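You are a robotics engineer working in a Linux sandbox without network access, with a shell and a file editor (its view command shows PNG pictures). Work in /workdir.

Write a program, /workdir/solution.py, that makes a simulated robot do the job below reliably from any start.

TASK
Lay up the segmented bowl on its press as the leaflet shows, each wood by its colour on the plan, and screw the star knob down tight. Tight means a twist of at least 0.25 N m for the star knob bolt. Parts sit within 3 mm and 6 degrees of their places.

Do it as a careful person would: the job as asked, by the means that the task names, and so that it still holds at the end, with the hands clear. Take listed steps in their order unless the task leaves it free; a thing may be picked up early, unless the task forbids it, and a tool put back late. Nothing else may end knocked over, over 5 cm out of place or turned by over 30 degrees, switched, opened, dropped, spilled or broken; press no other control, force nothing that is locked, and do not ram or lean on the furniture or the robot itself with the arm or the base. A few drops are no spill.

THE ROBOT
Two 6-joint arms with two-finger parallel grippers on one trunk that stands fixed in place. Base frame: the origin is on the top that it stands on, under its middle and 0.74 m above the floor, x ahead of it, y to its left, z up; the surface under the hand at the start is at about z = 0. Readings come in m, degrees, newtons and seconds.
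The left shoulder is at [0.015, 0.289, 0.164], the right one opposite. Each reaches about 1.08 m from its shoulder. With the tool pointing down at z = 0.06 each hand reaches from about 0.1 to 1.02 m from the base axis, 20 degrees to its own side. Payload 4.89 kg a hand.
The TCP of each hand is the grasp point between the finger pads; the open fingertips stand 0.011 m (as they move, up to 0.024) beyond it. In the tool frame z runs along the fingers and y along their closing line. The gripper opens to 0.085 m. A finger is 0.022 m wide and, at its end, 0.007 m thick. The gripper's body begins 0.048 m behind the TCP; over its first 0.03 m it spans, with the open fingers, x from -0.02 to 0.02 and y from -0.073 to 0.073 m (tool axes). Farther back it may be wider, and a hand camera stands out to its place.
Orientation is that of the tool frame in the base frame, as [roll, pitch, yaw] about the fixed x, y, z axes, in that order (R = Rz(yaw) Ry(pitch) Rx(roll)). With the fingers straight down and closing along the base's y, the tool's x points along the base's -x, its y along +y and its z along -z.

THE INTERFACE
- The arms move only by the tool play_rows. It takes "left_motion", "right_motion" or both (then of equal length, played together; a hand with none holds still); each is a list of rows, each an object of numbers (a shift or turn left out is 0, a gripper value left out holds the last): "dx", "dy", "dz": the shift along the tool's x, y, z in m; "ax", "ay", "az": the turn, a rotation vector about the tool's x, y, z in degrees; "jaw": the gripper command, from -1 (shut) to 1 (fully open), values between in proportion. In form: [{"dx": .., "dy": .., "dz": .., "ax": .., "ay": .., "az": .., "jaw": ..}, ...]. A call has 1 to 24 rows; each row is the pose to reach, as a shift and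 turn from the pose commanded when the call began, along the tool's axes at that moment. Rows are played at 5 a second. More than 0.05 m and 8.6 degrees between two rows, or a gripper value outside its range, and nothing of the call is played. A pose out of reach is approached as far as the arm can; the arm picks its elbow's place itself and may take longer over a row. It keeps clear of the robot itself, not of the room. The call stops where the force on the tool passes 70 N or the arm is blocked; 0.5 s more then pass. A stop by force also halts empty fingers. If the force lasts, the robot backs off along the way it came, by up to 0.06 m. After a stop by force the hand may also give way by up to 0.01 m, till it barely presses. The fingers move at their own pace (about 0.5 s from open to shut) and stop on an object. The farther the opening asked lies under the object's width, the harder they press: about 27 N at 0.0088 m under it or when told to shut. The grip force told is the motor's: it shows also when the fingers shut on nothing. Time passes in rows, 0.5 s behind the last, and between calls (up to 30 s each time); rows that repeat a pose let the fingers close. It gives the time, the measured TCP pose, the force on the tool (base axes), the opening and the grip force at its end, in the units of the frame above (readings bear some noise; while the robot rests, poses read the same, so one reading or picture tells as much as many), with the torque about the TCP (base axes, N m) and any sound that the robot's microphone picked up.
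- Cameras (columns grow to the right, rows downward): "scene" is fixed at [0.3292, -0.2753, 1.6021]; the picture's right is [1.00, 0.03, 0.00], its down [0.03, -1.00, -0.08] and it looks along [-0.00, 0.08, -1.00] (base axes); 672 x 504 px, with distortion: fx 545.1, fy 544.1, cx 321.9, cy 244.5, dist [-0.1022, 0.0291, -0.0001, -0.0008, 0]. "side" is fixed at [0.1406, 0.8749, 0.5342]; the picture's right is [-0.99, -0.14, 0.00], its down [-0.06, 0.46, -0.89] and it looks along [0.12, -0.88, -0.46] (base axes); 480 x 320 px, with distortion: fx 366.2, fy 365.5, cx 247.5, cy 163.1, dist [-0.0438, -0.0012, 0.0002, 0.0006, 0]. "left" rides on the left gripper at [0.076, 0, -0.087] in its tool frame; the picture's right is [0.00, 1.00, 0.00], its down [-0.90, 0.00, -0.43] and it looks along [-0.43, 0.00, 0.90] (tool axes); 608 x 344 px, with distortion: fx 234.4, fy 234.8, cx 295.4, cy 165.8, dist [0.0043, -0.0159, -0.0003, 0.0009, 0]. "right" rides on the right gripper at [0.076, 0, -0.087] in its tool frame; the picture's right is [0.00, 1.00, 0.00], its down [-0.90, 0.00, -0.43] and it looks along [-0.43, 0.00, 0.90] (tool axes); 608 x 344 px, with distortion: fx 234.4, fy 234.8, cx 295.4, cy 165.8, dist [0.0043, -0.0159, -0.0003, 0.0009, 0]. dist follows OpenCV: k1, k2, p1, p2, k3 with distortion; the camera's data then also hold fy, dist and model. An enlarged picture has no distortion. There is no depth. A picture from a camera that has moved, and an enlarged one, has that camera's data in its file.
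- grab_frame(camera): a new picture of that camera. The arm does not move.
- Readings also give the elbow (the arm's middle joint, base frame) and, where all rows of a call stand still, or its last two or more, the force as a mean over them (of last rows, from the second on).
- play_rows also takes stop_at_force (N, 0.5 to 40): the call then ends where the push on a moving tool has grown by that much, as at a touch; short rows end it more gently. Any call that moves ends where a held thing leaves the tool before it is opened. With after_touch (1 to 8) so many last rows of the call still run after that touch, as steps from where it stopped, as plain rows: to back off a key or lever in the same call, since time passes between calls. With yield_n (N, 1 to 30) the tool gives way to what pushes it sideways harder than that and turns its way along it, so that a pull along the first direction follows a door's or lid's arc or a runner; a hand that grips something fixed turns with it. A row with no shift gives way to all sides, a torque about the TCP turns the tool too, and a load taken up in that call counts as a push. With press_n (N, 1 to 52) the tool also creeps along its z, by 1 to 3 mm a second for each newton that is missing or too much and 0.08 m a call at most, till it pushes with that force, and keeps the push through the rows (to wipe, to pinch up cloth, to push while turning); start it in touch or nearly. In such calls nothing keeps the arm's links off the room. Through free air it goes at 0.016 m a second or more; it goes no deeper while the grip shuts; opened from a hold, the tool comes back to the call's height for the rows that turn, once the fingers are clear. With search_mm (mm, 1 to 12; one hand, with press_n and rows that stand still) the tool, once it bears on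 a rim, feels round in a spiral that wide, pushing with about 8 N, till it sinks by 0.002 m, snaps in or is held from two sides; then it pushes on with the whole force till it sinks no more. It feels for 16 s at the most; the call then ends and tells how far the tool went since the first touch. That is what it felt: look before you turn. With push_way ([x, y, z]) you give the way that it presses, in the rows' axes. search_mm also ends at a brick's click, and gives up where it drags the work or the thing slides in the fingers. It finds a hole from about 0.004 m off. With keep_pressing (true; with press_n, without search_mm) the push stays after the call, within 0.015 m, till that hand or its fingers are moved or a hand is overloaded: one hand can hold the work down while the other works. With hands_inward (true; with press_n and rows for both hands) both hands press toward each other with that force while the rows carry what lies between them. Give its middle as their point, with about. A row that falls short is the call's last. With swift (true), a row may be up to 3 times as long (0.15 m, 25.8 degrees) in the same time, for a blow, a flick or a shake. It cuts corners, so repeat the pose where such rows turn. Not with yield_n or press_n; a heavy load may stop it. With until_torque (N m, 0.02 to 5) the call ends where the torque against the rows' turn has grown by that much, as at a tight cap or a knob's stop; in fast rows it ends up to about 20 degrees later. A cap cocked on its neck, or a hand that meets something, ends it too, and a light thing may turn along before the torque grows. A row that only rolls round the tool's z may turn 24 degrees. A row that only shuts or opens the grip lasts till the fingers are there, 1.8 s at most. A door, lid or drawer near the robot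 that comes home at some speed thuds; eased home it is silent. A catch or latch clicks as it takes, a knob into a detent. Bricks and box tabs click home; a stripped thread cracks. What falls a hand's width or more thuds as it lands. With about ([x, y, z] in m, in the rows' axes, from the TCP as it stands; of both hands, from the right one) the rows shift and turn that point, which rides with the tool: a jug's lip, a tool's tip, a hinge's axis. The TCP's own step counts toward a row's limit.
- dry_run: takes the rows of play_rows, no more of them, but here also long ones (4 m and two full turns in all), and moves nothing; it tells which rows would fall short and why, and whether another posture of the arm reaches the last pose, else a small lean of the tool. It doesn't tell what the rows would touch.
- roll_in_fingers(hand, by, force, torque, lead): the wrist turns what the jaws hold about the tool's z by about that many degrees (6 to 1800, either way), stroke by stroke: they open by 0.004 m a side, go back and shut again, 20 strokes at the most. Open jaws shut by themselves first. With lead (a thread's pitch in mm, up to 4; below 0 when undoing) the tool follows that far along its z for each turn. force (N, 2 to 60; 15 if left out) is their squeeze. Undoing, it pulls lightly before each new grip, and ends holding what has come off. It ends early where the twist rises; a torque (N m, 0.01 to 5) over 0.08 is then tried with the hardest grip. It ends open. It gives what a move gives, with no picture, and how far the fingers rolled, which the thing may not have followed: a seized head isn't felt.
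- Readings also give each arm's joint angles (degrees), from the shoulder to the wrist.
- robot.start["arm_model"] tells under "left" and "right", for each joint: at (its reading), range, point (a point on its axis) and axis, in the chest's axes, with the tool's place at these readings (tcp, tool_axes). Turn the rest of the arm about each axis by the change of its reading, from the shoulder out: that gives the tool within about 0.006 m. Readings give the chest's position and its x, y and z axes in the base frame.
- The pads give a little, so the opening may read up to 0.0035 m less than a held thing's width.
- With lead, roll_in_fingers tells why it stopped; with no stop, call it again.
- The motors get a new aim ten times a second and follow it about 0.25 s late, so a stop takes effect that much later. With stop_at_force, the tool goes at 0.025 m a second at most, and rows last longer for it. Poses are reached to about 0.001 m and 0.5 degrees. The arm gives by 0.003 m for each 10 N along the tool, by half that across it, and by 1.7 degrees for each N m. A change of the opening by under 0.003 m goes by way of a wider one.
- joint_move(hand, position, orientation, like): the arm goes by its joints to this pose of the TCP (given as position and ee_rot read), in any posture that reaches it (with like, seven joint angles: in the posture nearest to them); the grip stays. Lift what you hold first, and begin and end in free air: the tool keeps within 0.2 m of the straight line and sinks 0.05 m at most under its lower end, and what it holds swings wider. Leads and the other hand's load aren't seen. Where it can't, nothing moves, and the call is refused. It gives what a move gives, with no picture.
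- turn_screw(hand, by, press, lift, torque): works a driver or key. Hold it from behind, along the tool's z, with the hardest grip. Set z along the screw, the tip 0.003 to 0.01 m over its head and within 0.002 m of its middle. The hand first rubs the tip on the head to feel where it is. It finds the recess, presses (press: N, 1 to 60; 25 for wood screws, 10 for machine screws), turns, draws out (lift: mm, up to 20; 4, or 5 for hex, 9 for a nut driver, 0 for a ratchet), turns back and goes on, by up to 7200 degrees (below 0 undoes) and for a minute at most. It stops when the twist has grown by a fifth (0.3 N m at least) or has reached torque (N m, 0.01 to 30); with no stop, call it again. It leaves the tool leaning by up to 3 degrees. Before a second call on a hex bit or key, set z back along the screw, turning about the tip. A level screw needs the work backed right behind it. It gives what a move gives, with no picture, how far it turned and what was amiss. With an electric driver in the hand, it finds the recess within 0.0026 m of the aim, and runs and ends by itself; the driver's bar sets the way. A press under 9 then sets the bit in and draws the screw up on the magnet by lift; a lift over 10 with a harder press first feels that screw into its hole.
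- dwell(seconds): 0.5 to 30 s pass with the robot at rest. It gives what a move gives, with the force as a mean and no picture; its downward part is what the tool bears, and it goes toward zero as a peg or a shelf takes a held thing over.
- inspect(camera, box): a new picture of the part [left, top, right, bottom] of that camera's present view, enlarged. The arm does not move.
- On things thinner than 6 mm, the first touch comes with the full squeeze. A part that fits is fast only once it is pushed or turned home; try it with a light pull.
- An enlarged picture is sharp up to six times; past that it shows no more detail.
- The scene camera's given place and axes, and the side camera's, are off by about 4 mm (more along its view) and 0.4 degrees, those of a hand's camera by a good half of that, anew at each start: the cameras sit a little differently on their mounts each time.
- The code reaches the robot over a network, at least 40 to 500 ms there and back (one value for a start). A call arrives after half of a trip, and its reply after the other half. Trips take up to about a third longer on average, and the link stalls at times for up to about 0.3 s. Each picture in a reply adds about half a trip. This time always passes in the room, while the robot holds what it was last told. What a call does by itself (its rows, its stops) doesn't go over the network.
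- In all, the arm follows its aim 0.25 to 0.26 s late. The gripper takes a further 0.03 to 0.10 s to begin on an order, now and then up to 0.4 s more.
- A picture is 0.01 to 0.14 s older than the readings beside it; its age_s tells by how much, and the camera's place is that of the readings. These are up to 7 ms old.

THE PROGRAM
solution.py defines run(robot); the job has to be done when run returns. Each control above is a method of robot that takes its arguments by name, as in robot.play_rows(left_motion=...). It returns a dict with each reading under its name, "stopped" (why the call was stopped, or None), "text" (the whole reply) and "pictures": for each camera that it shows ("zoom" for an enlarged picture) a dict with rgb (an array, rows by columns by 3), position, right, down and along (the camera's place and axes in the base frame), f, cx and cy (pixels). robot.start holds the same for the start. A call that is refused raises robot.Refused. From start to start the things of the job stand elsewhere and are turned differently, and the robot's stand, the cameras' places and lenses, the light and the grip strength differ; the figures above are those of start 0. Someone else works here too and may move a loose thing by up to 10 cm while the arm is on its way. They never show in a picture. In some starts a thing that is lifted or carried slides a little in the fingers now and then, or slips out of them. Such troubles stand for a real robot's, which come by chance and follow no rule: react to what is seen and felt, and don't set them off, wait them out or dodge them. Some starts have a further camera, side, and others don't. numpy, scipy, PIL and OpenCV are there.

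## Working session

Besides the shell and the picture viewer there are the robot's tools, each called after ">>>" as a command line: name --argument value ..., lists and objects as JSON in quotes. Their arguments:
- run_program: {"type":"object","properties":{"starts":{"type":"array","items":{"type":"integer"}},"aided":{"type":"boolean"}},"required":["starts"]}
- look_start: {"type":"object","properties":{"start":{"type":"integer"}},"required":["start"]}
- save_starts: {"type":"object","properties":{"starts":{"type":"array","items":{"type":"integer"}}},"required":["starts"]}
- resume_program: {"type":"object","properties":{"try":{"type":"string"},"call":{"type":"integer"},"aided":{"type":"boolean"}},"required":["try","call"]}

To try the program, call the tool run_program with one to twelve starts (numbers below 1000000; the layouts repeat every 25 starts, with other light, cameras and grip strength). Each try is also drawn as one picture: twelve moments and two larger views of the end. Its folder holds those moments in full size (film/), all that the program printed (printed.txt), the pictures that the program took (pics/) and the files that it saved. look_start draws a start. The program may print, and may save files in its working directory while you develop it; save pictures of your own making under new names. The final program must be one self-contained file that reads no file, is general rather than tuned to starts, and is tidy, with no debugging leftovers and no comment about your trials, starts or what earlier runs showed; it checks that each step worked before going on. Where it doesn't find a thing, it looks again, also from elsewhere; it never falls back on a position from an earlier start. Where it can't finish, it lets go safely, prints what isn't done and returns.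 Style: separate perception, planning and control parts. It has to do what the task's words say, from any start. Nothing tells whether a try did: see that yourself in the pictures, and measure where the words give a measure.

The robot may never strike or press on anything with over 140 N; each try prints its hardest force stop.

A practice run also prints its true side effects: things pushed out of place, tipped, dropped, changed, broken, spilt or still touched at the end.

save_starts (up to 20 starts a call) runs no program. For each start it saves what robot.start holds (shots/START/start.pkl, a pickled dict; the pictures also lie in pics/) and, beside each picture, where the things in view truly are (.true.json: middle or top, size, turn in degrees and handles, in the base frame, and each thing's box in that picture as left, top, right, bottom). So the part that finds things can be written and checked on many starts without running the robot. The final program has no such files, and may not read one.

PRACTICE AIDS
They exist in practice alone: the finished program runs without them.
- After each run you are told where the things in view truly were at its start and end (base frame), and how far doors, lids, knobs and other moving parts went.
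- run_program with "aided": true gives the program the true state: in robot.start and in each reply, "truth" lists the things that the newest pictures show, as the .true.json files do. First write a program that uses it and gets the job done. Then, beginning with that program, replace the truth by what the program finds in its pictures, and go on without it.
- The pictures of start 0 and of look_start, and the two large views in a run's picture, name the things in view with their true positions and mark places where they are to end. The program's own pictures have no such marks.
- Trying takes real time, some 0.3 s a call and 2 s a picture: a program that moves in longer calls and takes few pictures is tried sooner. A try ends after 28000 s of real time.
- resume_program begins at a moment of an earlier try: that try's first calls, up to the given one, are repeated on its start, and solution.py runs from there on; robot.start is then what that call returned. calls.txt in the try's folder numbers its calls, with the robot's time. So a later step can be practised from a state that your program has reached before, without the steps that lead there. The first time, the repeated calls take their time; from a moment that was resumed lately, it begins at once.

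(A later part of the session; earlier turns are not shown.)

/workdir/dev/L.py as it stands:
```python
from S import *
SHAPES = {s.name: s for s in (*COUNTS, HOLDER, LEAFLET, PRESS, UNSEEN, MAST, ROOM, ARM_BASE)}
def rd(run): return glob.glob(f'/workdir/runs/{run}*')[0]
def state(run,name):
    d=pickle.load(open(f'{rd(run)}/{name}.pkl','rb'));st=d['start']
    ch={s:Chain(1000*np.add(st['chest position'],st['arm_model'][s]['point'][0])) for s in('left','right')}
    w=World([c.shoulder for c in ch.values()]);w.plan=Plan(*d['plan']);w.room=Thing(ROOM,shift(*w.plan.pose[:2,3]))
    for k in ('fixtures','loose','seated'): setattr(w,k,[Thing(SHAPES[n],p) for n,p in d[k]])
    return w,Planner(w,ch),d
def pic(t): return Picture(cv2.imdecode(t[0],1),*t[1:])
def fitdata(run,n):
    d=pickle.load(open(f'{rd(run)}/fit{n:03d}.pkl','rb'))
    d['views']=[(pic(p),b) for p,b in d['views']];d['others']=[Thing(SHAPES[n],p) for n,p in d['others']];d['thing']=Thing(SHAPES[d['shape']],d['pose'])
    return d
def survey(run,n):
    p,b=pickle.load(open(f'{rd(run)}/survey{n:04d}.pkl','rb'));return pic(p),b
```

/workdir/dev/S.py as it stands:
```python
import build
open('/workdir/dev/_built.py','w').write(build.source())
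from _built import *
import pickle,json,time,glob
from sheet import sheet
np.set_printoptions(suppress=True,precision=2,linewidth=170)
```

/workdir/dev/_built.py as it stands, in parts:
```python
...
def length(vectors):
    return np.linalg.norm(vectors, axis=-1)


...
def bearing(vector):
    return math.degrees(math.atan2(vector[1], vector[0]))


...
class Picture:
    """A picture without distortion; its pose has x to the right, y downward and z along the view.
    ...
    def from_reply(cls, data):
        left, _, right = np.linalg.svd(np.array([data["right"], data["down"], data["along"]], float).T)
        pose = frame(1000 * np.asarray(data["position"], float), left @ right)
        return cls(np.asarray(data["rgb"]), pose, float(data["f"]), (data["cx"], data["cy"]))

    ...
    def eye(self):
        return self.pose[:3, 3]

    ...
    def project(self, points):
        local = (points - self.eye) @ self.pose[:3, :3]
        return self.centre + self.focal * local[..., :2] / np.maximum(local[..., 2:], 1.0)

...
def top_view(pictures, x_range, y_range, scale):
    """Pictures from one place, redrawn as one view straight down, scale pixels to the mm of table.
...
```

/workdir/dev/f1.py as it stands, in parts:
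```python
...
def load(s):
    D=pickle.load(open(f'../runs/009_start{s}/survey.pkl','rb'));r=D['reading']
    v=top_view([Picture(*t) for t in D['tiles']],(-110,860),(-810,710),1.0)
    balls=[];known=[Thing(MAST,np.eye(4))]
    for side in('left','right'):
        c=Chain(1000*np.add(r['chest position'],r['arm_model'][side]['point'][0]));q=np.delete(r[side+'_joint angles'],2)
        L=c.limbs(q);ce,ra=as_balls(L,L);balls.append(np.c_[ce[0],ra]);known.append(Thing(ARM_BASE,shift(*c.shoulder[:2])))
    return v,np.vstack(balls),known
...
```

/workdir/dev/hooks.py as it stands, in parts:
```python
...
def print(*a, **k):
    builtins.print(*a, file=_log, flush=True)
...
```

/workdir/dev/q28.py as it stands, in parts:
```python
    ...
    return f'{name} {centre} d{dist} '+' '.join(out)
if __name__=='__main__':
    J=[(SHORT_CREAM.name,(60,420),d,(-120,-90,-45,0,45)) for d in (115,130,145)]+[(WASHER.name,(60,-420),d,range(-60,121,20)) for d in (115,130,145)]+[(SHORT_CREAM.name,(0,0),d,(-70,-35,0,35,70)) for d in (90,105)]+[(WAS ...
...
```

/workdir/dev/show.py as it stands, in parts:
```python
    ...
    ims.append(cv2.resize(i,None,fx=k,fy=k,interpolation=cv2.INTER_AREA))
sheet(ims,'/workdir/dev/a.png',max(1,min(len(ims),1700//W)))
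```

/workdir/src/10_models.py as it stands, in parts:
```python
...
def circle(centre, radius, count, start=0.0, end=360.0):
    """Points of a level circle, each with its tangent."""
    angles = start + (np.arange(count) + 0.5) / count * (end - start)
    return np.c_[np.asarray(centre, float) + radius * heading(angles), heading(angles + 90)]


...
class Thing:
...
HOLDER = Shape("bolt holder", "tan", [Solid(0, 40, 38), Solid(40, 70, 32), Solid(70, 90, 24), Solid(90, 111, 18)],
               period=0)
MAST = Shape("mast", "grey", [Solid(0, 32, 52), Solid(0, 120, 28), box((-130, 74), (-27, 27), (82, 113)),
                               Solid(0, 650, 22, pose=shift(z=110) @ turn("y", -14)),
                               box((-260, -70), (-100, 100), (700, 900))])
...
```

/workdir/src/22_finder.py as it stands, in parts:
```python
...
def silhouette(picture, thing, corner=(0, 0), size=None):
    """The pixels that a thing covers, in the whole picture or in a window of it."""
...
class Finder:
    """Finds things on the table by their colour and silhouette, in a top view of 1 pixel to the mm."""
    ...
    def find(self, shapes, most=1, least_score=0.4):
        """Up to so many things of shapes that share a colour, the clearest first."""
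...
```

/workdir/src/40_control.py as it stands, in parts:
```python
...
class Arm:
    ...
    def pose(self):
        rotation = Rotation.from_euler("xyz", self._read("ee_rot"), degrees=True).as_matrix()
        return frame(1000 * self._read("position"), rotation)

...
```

View /workdir/runs/027_start23/film.png

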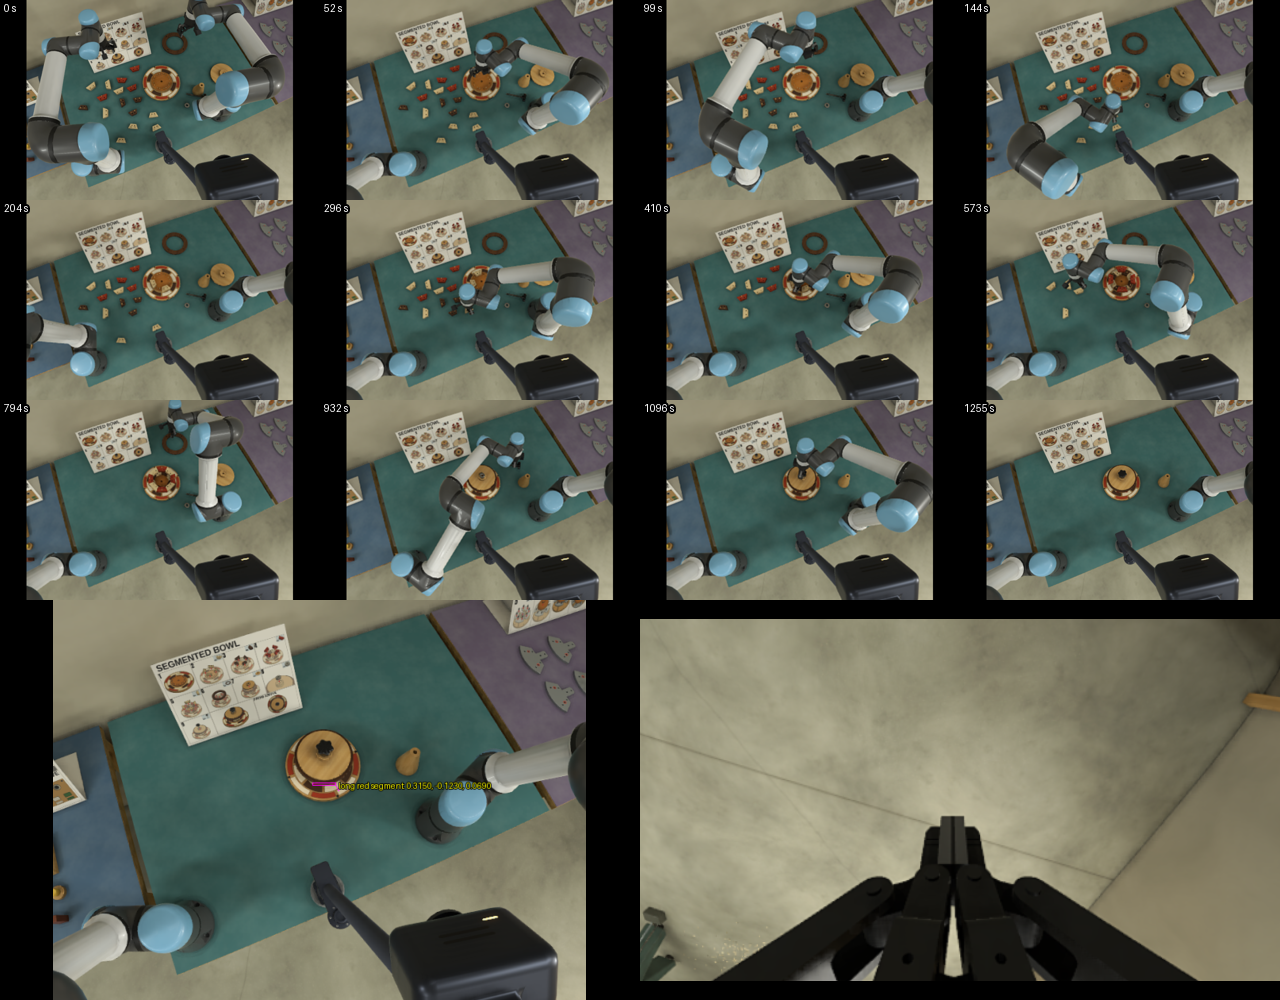

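```bash
cd /workdir; python - <<'E'
import cv2,glob,numpy as np
fs=sorted(glob.glob('runs/027_start23/film/*.png'))
ims=[]
for f in fs:
    im=cv2.imread(f);h,w=im.shape[:2]
    c=im[int(.25*h):int(.62*h),int(.5*w):int(.86*w)];c=cv2.resize(c,(400,310),interpolation=cv2.INTER_CUBIC)
    cv2.putText(c,f.split('/')[-1],(4,16),0,.55,(0,255,255),1);ims.append(c)
print(h,w)
cv2.imwrite('dev/a.png',np.vstack([np.hstack(ims[i:i+4]) for i in (0,4,8)]))
E
awk '$4=="inspect"{print $1,$2}' runs/027_start23/calls.txt | awk '{printf "%s:%d ",$1,$2}' | cut -c1-2500
```

```text
400 640
7:24 8:24 9:25 10:25 11:25 12:25 13:26 14:26 15:26 19:51 21:55 23:58 25:61 27:65 29:68 37:101 39:103 41:106 43:110 45:113 47:116 50:137 54:141 61:150 65:154 69:159 72:166 76:170 82:179 86:184 94:193 103:229 107:234 113:247 117:251 121:255 124:267 128:271 135:280 141:293 144:297 151:308 155:312 163:321 165:327 169:331 176:341 180:345 185:351 187:356 190:359 196:369 200:372 208:382 210:385 214:389 221:402 225:406 233:414 235:418 239:423 245:434 249:438 257:446 260:456 263:460 269:468 273:471 281:479 283:483 287:487 293:496 297:500 305:508 307:513 311:517 318:528 322:531 327:537 329:541 333:545 340:558 344:562 348:566 351:574 355:579 367:608 368:608 369:608 370:609 371:609 372:609 373:609 374:610 375:610 380:633 383:641 387:652 390:667 394:671 399:679 403:683 411:691 413:698 417:702 423:711 427:715 431:719 433:723 436:726 443:738 447:742 452:747 454:752 458:756 466:770 470:774 477:781 479:786 483:791 489:801 491:805 499:814 501:820 505:825 512:837 514:840 522:849 524:853 528:857 535:867 537:869 543:875 551:911 555:916 562:928 573:968 577:973 589:1005 593:1020 599:1040 604:1057 
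```

View /workdir/dev/a.png

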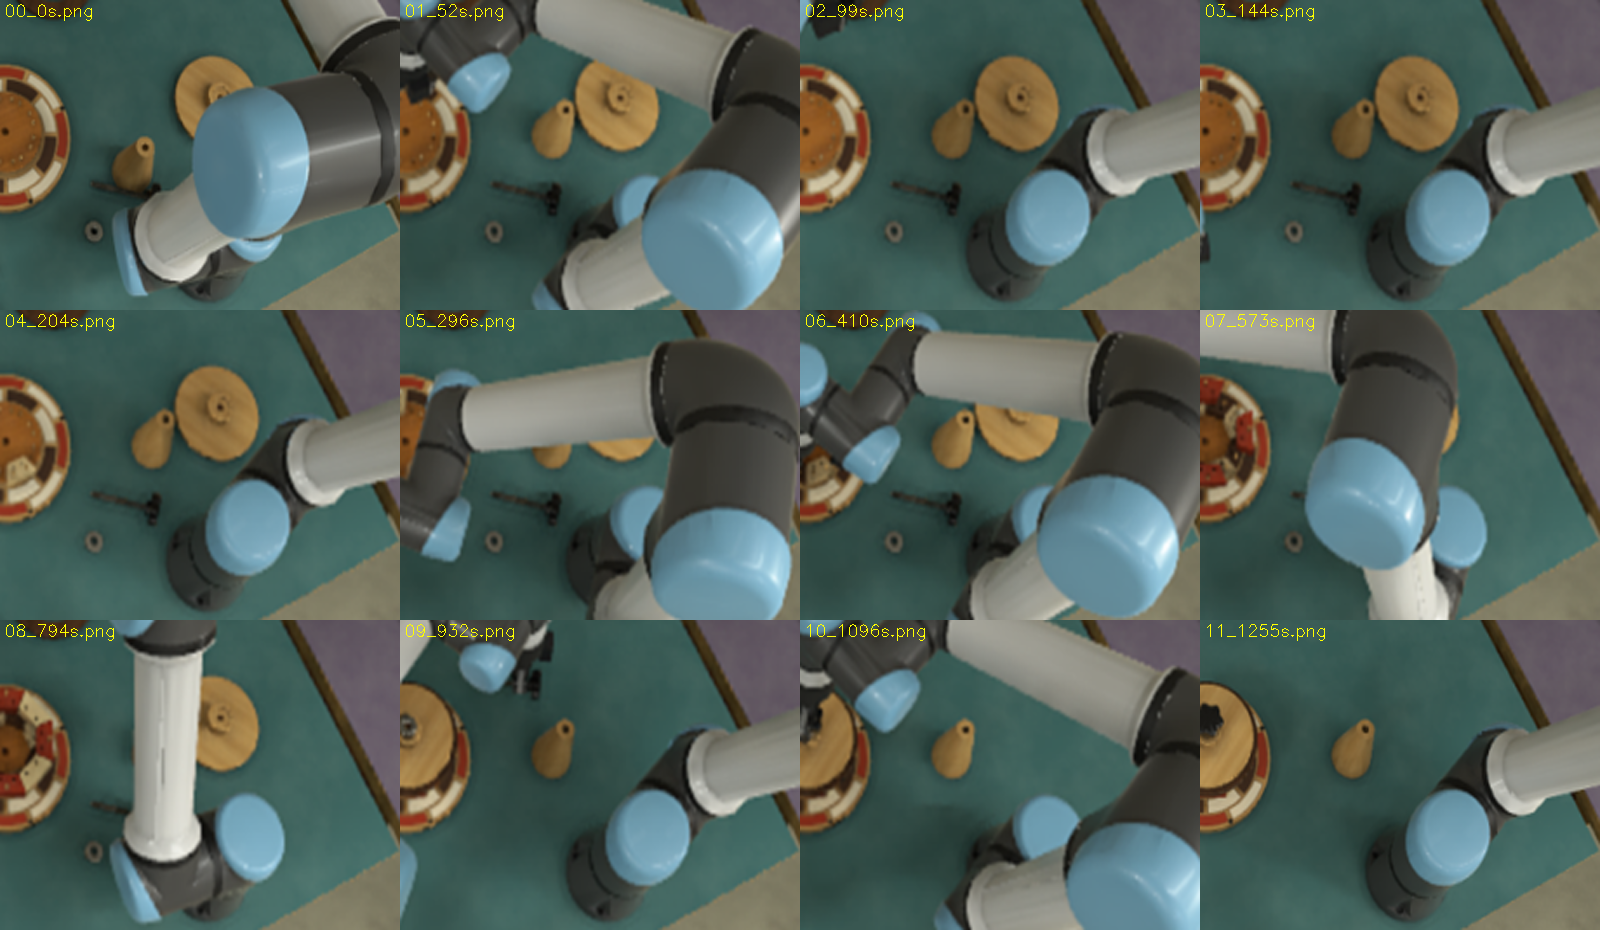

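>>> save_starts --starts '[23]'

```text
shots/23: start.pkl, pics/000_scene.true.json, pics/000_right.true.json, pics/000_left.true.json, pics/000_side.true.json
```

```bash
cd /workdir; ls shots | tr '\n' ' '; head -20 runs/027_start23/calls.txt; python - <<'E'
import json,glob,pickle
for d in sorted(glob.glob('shots/*'),key=lambda s:int(s.split('/')[-1])):
    H={}
    for f in glob.glob(d+'/pics/*.true.json'):
        t=json.load(open(f))
        t=t if isinstance(t,list) else t.get('things',t)
        for x in t:
            if 'holder' in x['name'] or 'stand' in x['name']: H[x['name']]=(x.get('centre') or x.get('middle'),x['size'])
    s=pickle.load(open(d+'/start.pkl','rb'))
    print(d,H,s['right_joint angles'],s['arm_model']['right']['point'][0],s['chest position'])
E
```

```text
0 1 10 11 12 13 14 15 16 17 18 19 2 23 3 4 5 6 7 8 9 1 5.2 s play_rows
2 10.1 s play_rows
3 13.2 s play_rows
4 18.2 s play_rows
5 23.3 s play_rows
6 24.4 s play_rows
7 24.6 s inspect
8 24.9 s inspect
9 25.1 s inspect
10 25.4 s inspect
11 25.7 s inspect
12 25.9 s inspect
13 26.2 s inspect
14 26.5 s inspect
15 26.8 s inspect
16 44.1 s play_rows
17 49.0 s play_rows
18 51.8 s play_rows
19 51.9 s inspect
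20 55.7 s play_rows
shots/0 {} [0.8, -8.6, 0.0, 97.5, 88.9, 90.0, 0.8] [0.06, -0.42, 0.0] [-0.0, -0.0, 0.164]
shots/1 {} [11.1, 10.0, 0.0, 88.7, 98.7, 90.0, 11.1] [0.06, -0.42, 0.0] [0.0001, 0.0, 0.1639]
shots/2 {} [13.8, 4.5, 0.0, 91.5, 96.0, 89.9, 13.8] [0.06, -0.42, 0.0] [0.0001, 0.0, 0.1639]
shots/3 {} [11.2, 1.6, 0.0, 93.0, 94.7, 89.9, 11.2] [0.06, -0.42, 0.0] [0.0, -0.0001, 0.164]
shots/4 {} [6.0, 12.1, 0.0, 79.6, 91.6, 90.0, 6.0] [0.06, -0.42, 0.0] [-0.0001, 0.0, 0.1641]
shots/5 {} [15.6, 7.0, 0.0, 93.7, 100.8, 90.0, 15.6] [0.06, -0.42, 0.0] [0.0, 0.0001, 0.1639]
shots/6 {} [-1.9, 1.2, 0.0, 101.4, 102.7, 90.0, -1.9] [0.06, -0.42, 0.0] [0.0, -0.0001, 0.1642]
shots/7 {} [-0.6, 16.9, 0.0, 80.3, 97.2, 90.0, -0.6] [0.06, -0.42, 0.0] [0.0, -0.0001, 0.1639]
shots/8 {} [-4.0, -1.9, 0.0, 96.0, 94.0, 90.0, -4.0] [0.06, -0.42, 0.0] [-0.0001, 0.0001, 0.164]
shots/9 {} [16.8, 8.5, 0.0, 93.1, 101.6, 90.0, 16.8] [0.06, -0.42, 0.0] [-0.0, 0.0002, 0.1641]
shots/10 {} [0.1, 4.7, 0.0, 96.7, 101.5, 90.0, 0.1] [0.06, -0.42, 0.0] [0.0001, -0.0001, 0.1642]
shots/11 {} [21.2, 12.3, 0.0, 78.2, 90.5, 90.0, 21.2] [0.06, -0.42, 0.0] [0.0001, -0.0, 0.1642]
shots/12 {} [14.2, 4.7, 0.0, 85.6, 90.3, 90.0, 14.2] [0.06, -0.42, 0.0] [-0.0001, -0.0001, 0.164]
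shots/13 {} [15.3, 6.1, 0.0, 90.8, 97.0, 90.0, 15.3] [0.06, -0.42, 0.0] [-0.0, 0.0, 0.1638]
shots/14 {} [13.0, 4.0, 0.0, 94.4, 98.3, 90.0, 13.0] [0.06, -0.42, 0.0] [-0.0, 0.0001, 0.1639]
shots/15 {} [-13.0, -9.2, 0.0, 102.5, 93.3, 90.1, -13.0] [0.06, -0.42, 0.0] [0.0, -0.0001, 0.1642]
shots/16 {} [11.5, 17.9, 0.0, 79.3, 97.2, 90.0, 11.5] [0.06, -0.42, 0.0] [0.0001, -0.0, 0.164]
shots/17 {} [-2.1, -1.4, 0.0, 100.4, 99.1, 90.0, -2.1] [0.06, -0.42, 0.0] [0.0, 0.0, 0.1639]
shots/18 {} [10.8, 1.2, 0.0, 92.8, 94.1, 89.9, 10.9] [0.06, -0.42, 0.0] [-0.0002, -0.0001, 0.1639]
shots/19 {} [12.8, 3.1, 0.0, 87.0, 90.1, 90.0, 12.8] [0.06, -0.42, 0.0] [0.0002, 0.0001, 0.1643]
shots/23 {} [-10.8, -4.8, 0.0, 108.2, 103.5, 90.0, -10.8] [0.06, -0.42, 0.0] [-0.0, -0.0001, 0.164]
```

```bash
cd /workdir/dev; cat > q31.py <<'E'
from L import *
import os
seen={}
for d in sorted(glob.glob('/workdir/runs/0[12]*_start*')):
    st=sorted(glob.glob(d+'/state0*.pkl'))
    n=int(d.split('start')[-1])%25
    if not st or n in seen: continue
    s=pickle.load(open(st[0],'rb'))
    if len(s['loose'])<21: continue
    h=[p for nm,p in s['loose'] if nm=='bolt holder']
    if h: seen[n]=(h[0][:2,3],s['plan'][0][:2,3])
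for n,(h,p) in sorted(seen.items()):
    r=h-(60,-420); print(n,h.round(),'from right base',round(length(r)),round(bearing(r)),'press',p.round())
E
python q31.py; python - <<'E'
import json
for c in ('scene','right','side'):
    t=json.load(open(f'/workdir/shots/23/pics/000_{c}.true.json'))
    t=t if isinstance(t,list) else t.get('things',t)
    print(c,[(x['name'],x.get('centre')) for x in t if 'segment' not in x['name']])
E
cd /workdir; python - <<'E'
import cv2,numpy as np,glob
a=cv2.imread('runs/027_start23/pics/000_scene.png')
T=[cv2.imread(f'runs/027_start23/pics/{n:03d}_zoom.png') for n in range(7,16)]
print([t.shape for t in T])
T=[cv2.resize(t,(300,225)) for t in T]
m=np.hstack([np.vstack(T[i:i+3]) for i in (0,3,6)])
cv2.imwrite('dev/a.png',np.hstack([cv2.resize(a,(900,675),interpolation=cv2.INTER_CUBIC),m]))
E
```

```text
0 [ 328. -353.] from right base 277 14 press [ 380. -150.]
1 [ 326. -251.] from right base 315 32 press [380. -50.]
2 [ 326. -256.] from right base 312 32 press [380. -50.]
3 [ 272. -305.] from right base 241 28 press [ 330. -100.]
4 [ 323. -252.] from right base 312 33 press [380. -50.]
5 [ 324. -254.] from right base 312 32 press [380. -50.]
6 [ 328. -353.] from right base 276 14 press [ 380. -150.]
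7 [ 273. -307.] from right base 241 28 press [ 330. -100.]
8 [ 327. -353.] from right base 275 14 press [ 380. -150.]
9 [ 324. -253.] from right base 312 32 press [380. -50.]
10 [ 325. -254.] from right base 313 32 press [380. -50.]
11 [ 325. -152.] from right base 377 45 press [380.  50.]
12 [ 326. -253.] from right base 314 32 press [380. -50.]
13 [ 324. -253.] from right base 313 32 press [380. -50.]
14 [ 327. -254.] from right base 314 32 press [380. -50.]
15 [ 260. -339.] from right base 215 22 press [ 380. -150.]
16 [ 326. -253.] from right base 315 32 press [380. -50.]
17 [ 327. -354.] from right base 275 14 press [ 380. -150.]
18 [ 326. -254.] from right base 314 32 press [380. -50.]
19 [ 328. -252.] from right base 316 32 press [380. -50.]
scene []
right []
side [][ WARN:0@0.027] global loadsave.cpp:275 findDecoder imread_('runs/027_start23/pics/007_zoom.png'): can't open/read file: check file path/integrity
[ WARN:0@0.027] global loadsave.cpp:275 findDecoder imread_('runs/027_start23/pics/008_zoom.png'): can't open/read file: check file path/integrity
[ WARN:0@0.027] global loadsave.cpp:275 findDecoder imread_('runs/027_start23/pics/009_zoom.png'): can't open/read file: check file path/integrity
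[ WARN:0@0.027] global loadsave.cpp:275 findDecoder imread_('runs/027_start23/pics/010_zoom.png'): can't open/read file: check file path/integrity
Traceback (most recent call last):
  File "<stdin>", line 4, in <module>
AttributeError: 'NoneType' object has no attribute 'shape'
```

View /workdir/dev/a.png

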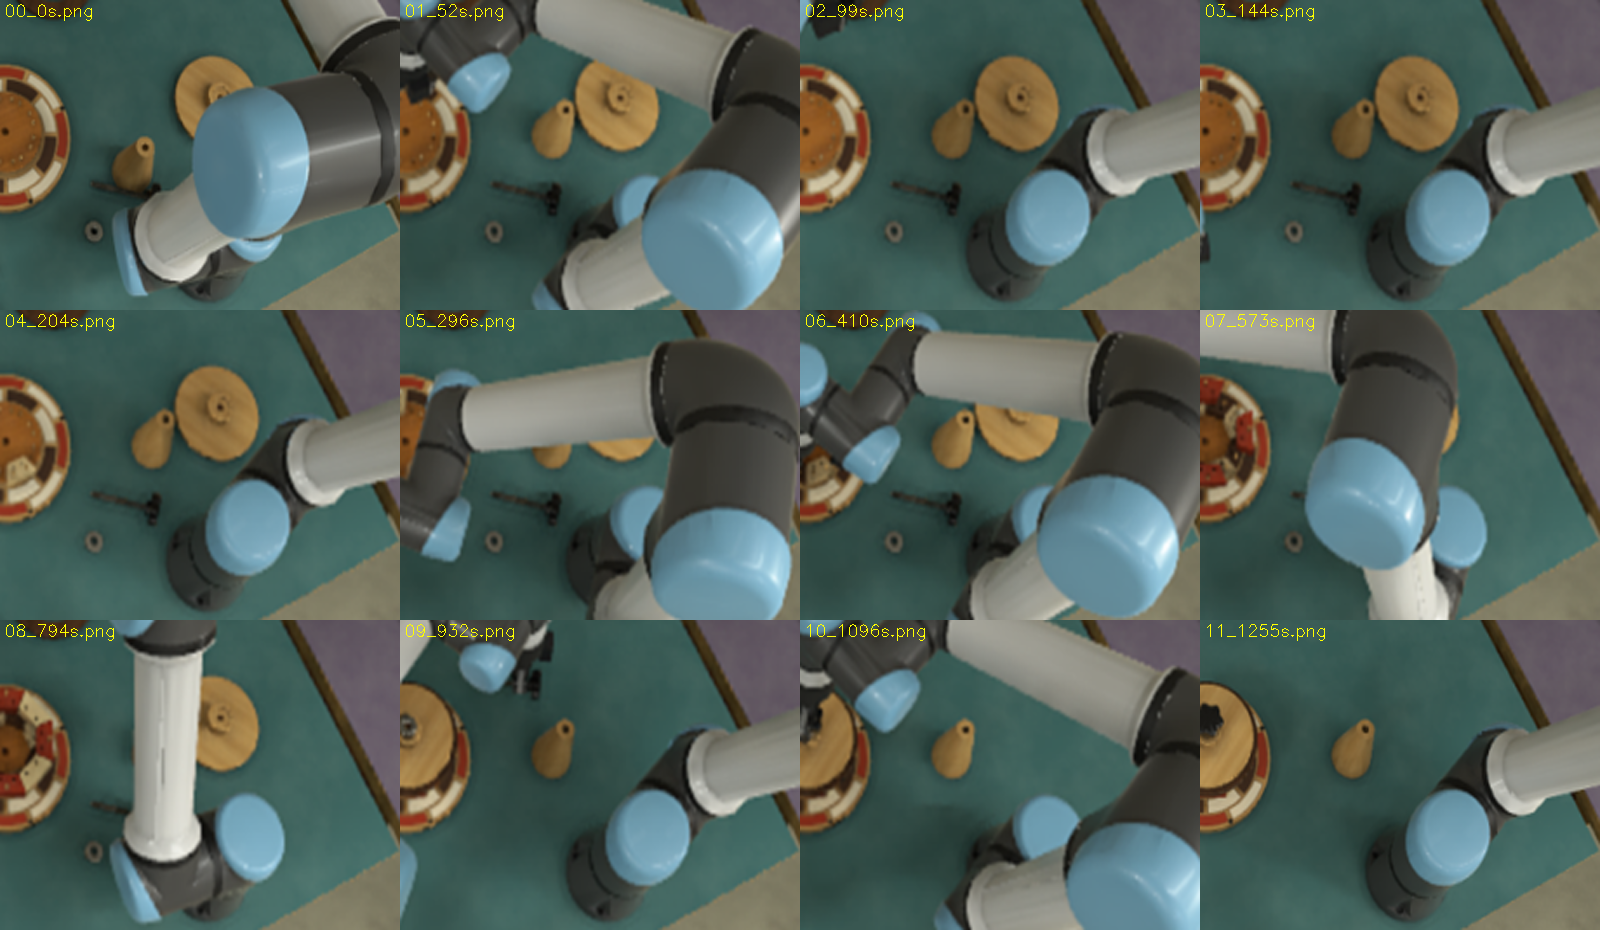

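```bash
cd /workdir; ls runs/027_start23/pics | grep png | head -36 | tr '\n' ' '; python - <<'E'
import cv2,numpy as np,glob,json
a=cv2.imread('runs/027_start23/pics/000_scene.png')
fs=sorted(glob.glob('runs/027_start23/pics/*_zoom.png'))[:9]
print(fs)
T=[cv2.resize(cv2.imread(f),(300,225)) for f in fs]
m=np.hstack([np.vstack(T[i:i+3]) for i in (0,3,6)])
cv2.imwrite('dev/a.png',np.hstack([cv2.resize(a,(900,675),interpolation=cv2.INTER_CUBIC),m]))
E
```

```text
000_left.png 000_right.png 000_scene.png 000_side.png 011_zoom.png 012_zoom.png 013_zoom.png 014_zoom.png 015_zoom.png 016_zoom.png 017_zoom.png 018_zoom.png 019_zoom.png 025_zoom.png 027_zoom.png 030_zoom.png 032_zoom.png 035_zoom.png 037_zoom.png 049_zoom.png 051_zoom.png 054_zoom.png 056_zoom.png 059_zoom.png 061_zoom.png 065_zoom.png 069_zoom.png 077_zoom.png 082_zoom.png 086_zoom.png 090_zoom.png 094_zoom.png 101_zoom.png 106_zoom.png 115_zoom.png 127_zoom.png ['runs/027_start23/pics/011_zoom.png', 'runs/027_start23/pics/012_zoom.png', 'runs/027_start23/pics/013_zoom.png', 'runs/027_start23/pics/014_zoom.png', 'runs/027_start23/pics/015_zoom.png', 'runs/027_start23/pics/016_zoom.png', 'runs/027_start23/pics/017_zoom.png', 'runs/027_start23/pics/018_zoom.png', 'runs/027_start23/pics/019_zoom.png']
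```

View /workdir/dev/a.png

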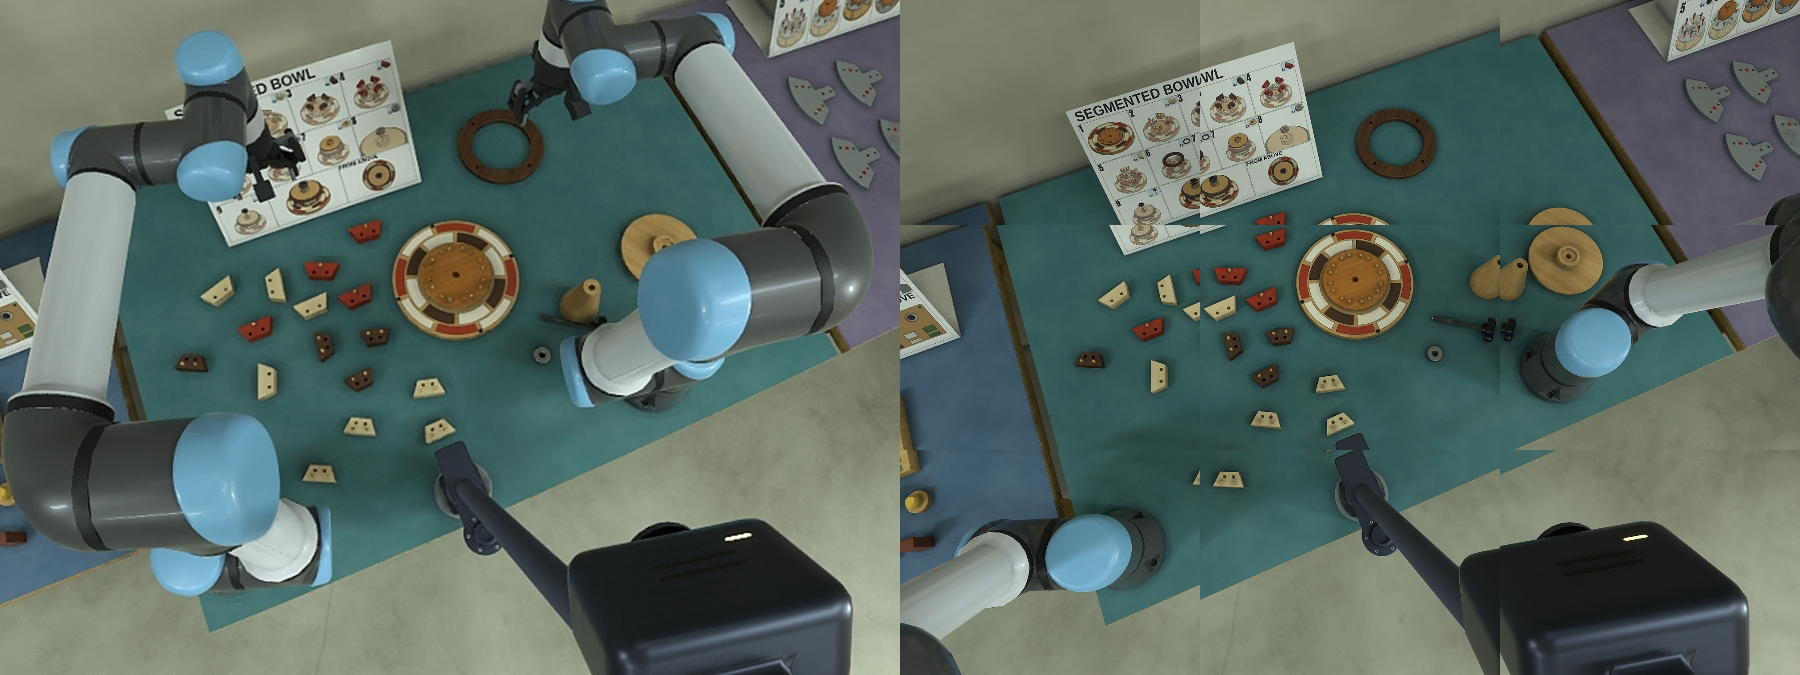

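```bash
cd /workdir/dev; cat ../runs/027_start23/pics/000_scene.json; echo; cat ../runs/027_start23/pics/011_zoom.json; echo; cat > q32.py <<'E'
from L import *
def load(f):
    j=json.load(open(f[:-4]+'.json'));rgb=cv2.imread(f)[...,::-1].copy()
    if 'dist' in j and any(j['dist']):
        K=np.array([[j['f'],0,j['cx']],[0,j.get('fy',j['f']),j['cy']],[0,0,1]]);N=K.copy();N[1,1]=j['f']
        rgb=cv2.undistort(rgb,K,np.array(j['dist']),None,N)
    return Picture.from_reply({**j,'rgb':rgb})
if __name__=='__main__':
    ims=[]
    for d in [f'/workdir/shots/{n}' for n in (0,3,6,7,8,15,17,23)]+[f'/workdir/runs/027_start{n}' for n in (20,22,24,115)]:
        v=top_view([load(d+'/pics/000_scene.png')],(120,480),(-560,-200),1.0)
        im=v.rgb.copy()
        for x in range(150,480,50):
            for y in range(-550,-200,50): cv2.circle(im,tuple(np.round(v.project(np.array([x,y,0.]))).astype(int)),1,(255,255,0),-1)
        cv2.circle(im,tuple(np.round(v.project(np.array([60,-420,0.]))).astype(int)),219,(255,0,255),1)
        cv2.putText(im,d.split('/')[-1],(4,16),0,.55,(255,255,0),1);ims.append(im)
    cv2.imwrite('a.png',np.vstack([np.hstack(ims[i:i+4]) for i in (0,4,8)])[...,::-1])
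E
python q32.py
```

```text
{"position": [-0.0396, 0.0787, 1.1579], "right": [-0.3788, -0.9255, 0.0], "down": [-0.8779, 0.3593, -0.3166], "along": [0.293, -0.1199, -0.9486], "f": 469.0, "cx": 321.9, "cy": 244.5, "fy": 468.1, "dist": [-0.1022, 0.0291, -0.0001, -0.0008, 0], "model": "radial", "age_s": 0.037}
{"position": [-0.0396, 0.0787, 1.1579], "right": [-0.3788, -0.9255, 0.0], "down": [-0.8779, 0.3593, -0.3166], "along": [0.293, -0.1199, -0.9486], "f": 1242.9, "cx": 913.9, "cy": 693.7, "age_s": 0.086}
```

View /workdir/dev/a.png

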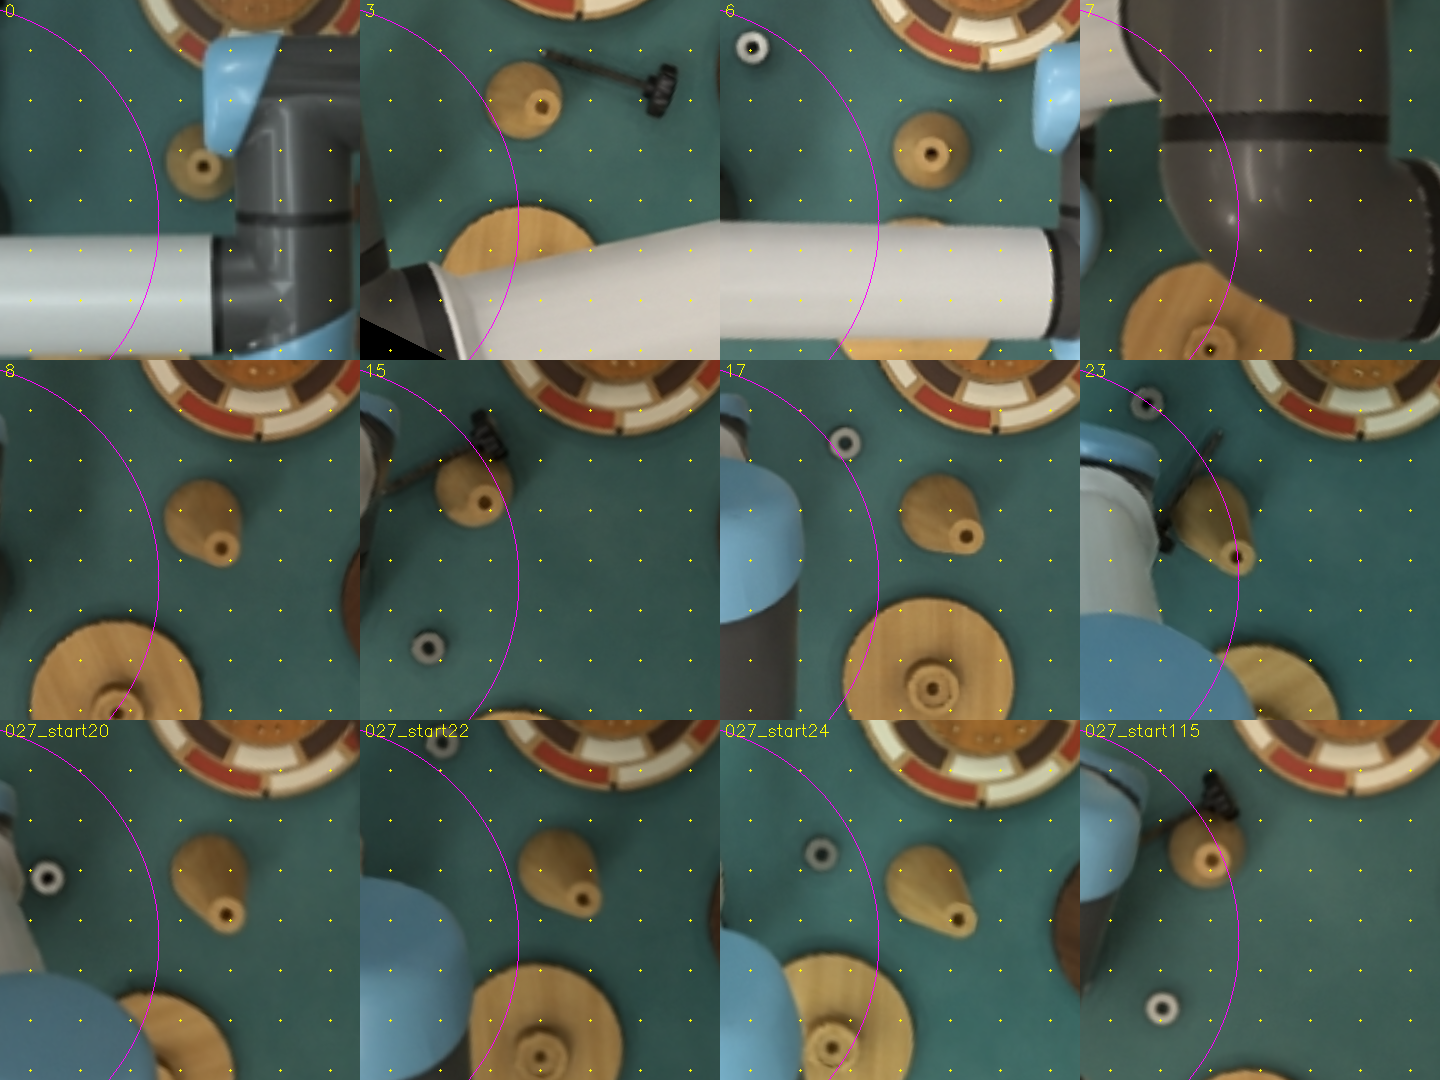

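```bash
cd /workdir/dev; cat > q33.py <<'E'
from q32 import *
ims=[]
for d in sorted(glob.glob('/workdir/runs/*_start*')):
    n=int(d.split('start')[-1])
    if n%25 not in (15,23) or int(d.split('/')[-1][:3])<16: continue
    z=sorted(glob.glob(d+'/pics/*_zoom.png'))[:9]
    if len(z)<9: continue
    out=[]
    for P in ([load(d+'/pics/000_scene.png')],[load(f) for f in z]):
        v=top_view(P,(-110,860),(-810,710),1.0)
        F=Finder(v,np.zeros((0,4)),[Thing(MAST,np.eye(4))],8,np.array([(170,-430),(400,-240)]))
        f=F.find([HOLDER],least_score=0.2)
        out.append(f[0].pose[:2,3] if f else np.array([0,0]))
        c=v.project(np.array([280,-350,0.])).astype(int)
        im=v.rgb.copy()
        if f: cv2.drawContours(im, cv2.findContours(silhouette(v, f[0]).astype(np.uint8), cv2.RETR_LIST, cv2.CHAIN_APPROX_NONE)[0], -1, (255, 0, 255), 1)
        im=im[c[1]-120:c[1]+120,c[0]-130:c[0]+130].copy();cv2.putText(im,d.split('/')[-1],(4,16),0,.5,(255,255,0),1);ims.append(im)
    print(d.split('/')[-1],out[0].round(),'r',round(length(out[0]-(60,-420))),'->',out[1].round(),'r',round(length(out[1]-(60,-420))),'moved',round(length(out[1]-out[0])))
while len(ims)%6: ims.append(ims[0]*0)
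cv2.imwrite('a.png',np.vstack([np.hstack(ims[i:i+6]) for i in range(0,len(ims),6)])[...,::-1])
E
python q33.py
```

```text
016_start15 [ 230. -323.] r 196 -> [ 250. -335.] r 208 moved 23
019_start15 [ 230. -323.] r 196 -> [ 251. -337.] r 208 moved 25
021_start40 [ 233. -321.] r 199 -> [ 253. -334.] r 211 moved 24
025_start90 [ 231. -328.] r 194 -> [ 251. -342.] r 207 moved 24
027_start115 [ 244. -324.] r 208 -> [ 268. -343.] r 222 moved 31
027_start23 [ 246. -349.] r 199 -> [ 287. -416.] r 227 moved 78
```

View /workdir/dev/a.png

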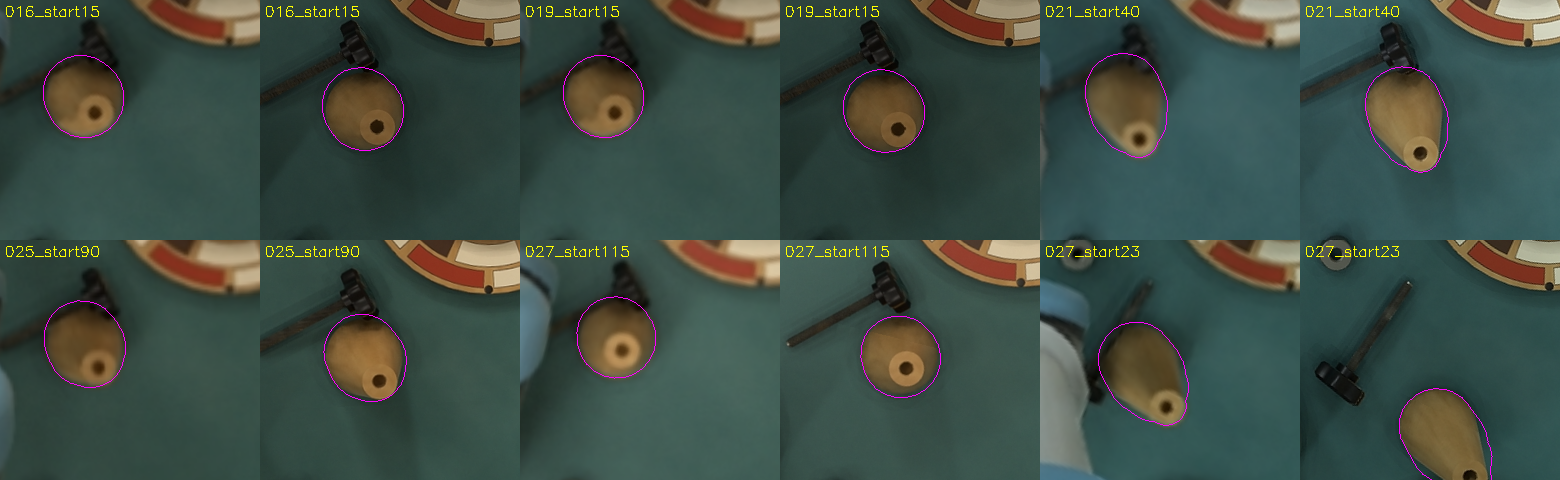

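```bash
cd /workdir; sed -n '585,690p' runs/027_start102/calls.txt | awk '{printf "%s:%s:%s ",$1,$2,substr($4,1,4)}'; echo; python - <<'E'
import cv2,numpy as np,glob,json
fs=sorted(glob.glob('runs/027_start102/pics/*_zoom.png'))
fs=[f for f in fs if int(f.split('/')[-1][:3])>=600 and not 643<=int(f.split('/')[-1][:3])<=651]
ims=[]
for f in fs:
    im=cv2.imread(f);j=json.load(open(f[:-4]+'.json'));s=min(400/im.shape[1],260/im.shape[0])
    c=np.zeros((260,400,3),np.uint8);r=cv2.resize(im,None,fx=s,fy=s,interpolation=cv2.INTER_AREA)[:260,:400];c[:r.shape[0],:r.shape[1]]=r
    cv2.putText(c,f.split('/')[-1][:3]+str([round(1000*v) for v in j['position']]),(4,16),0,.5,(0,255,255),1);ims.append(c)
while len(ims)%4: ims.append(ims[0]*0)
cv2.imwrite('dev/a.png',np.vstack([np.hstack(ims[i:i+4]) for i in range(0,len(ims),4)]))
E
```

```text
585:1044.0:play 586:1049.2:play 587:1054.1:play 588:1059.1:play 589:1062.6:play 590:1062.8:insp 591:1063.1:insp 592:1063.3:insp 593:1063.6:insp 594:1063.9:insp 595:1064.2:insp 596:1064.4:insp 597:1064.7:insp 598:1065.0:insp 599:1074.6:play 600:1079.7:play 601:1084.5:play 602:1087.0:play 603:1087.2:insp 604:1092.2:play 605:1094.5:play 606:1094.7:insp 607:1098.1:play 608:1098.2:insp 609:1109.7:play 610:1114.6:play 611:1119.6:play 612:1122.9:play 613:1127.9:play 614:1132.8:play 615:1137.7:play 616:1137.9:insp 617:1143.4:play 618:1143.6:insp 619:1146.6:play 620:1147.5:play 621:1148.3:play 622:1148.5:insp 623:1151.3:play 624:1152.8:play 625:1154.0:play 626:1159.3:play 627:1161.4:play 628:1166.6:play 629:1171.6:play 630:1173.0:play 631:1173.2:insp 632:1178.3:play 633:1183.9:play 634:1186.2:play 635:1186.4:insp 636:1188.9:play 637:1194.1:play 638:1199.0:play 639:1200.5:play 640:1200.7:insp 641:1205.9:play 642:1211.0:play 643:1212.4:play 644:1212.6:insp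 645:1214.9:play 646:1215.8:play 647:1216.7:play 648:1219.8:play 649:1221.6:play 650:1223.5:play 651:1225.0:play 652:1226.1:play 653:1231.1:play 654:1236.7:play 655:1242.2:play 656:1247.3:play 657:1252.2:play 658:1255.9:play 659:1257.8:play 660:1259.5:play 661:1261.4:play 662:1262.3:play 663:1264.0:play 664:1266.0:play 665:1268.3:play 666:1269.2:play 667:1271.8:play 668:1276.2:play 669:1279.9:play 670:1282.8:play 671:1285.7:play 672:1286.5:play 673:1289.4:play 674:1293.1:play 675:1297.6:play 676:1300.2:play 677:1303.1:play 678:1304.0:play 679:1304.9:play 680:1305.8:play 681:1307.9:play 682:1311.6:play 683:1316.0:play 684:1318.2:play 685:1321.1:play 686:1322.0:play 687:1323.9:play 688:1328.4:play 689:1332.8:play 690:1335.1:play 
```

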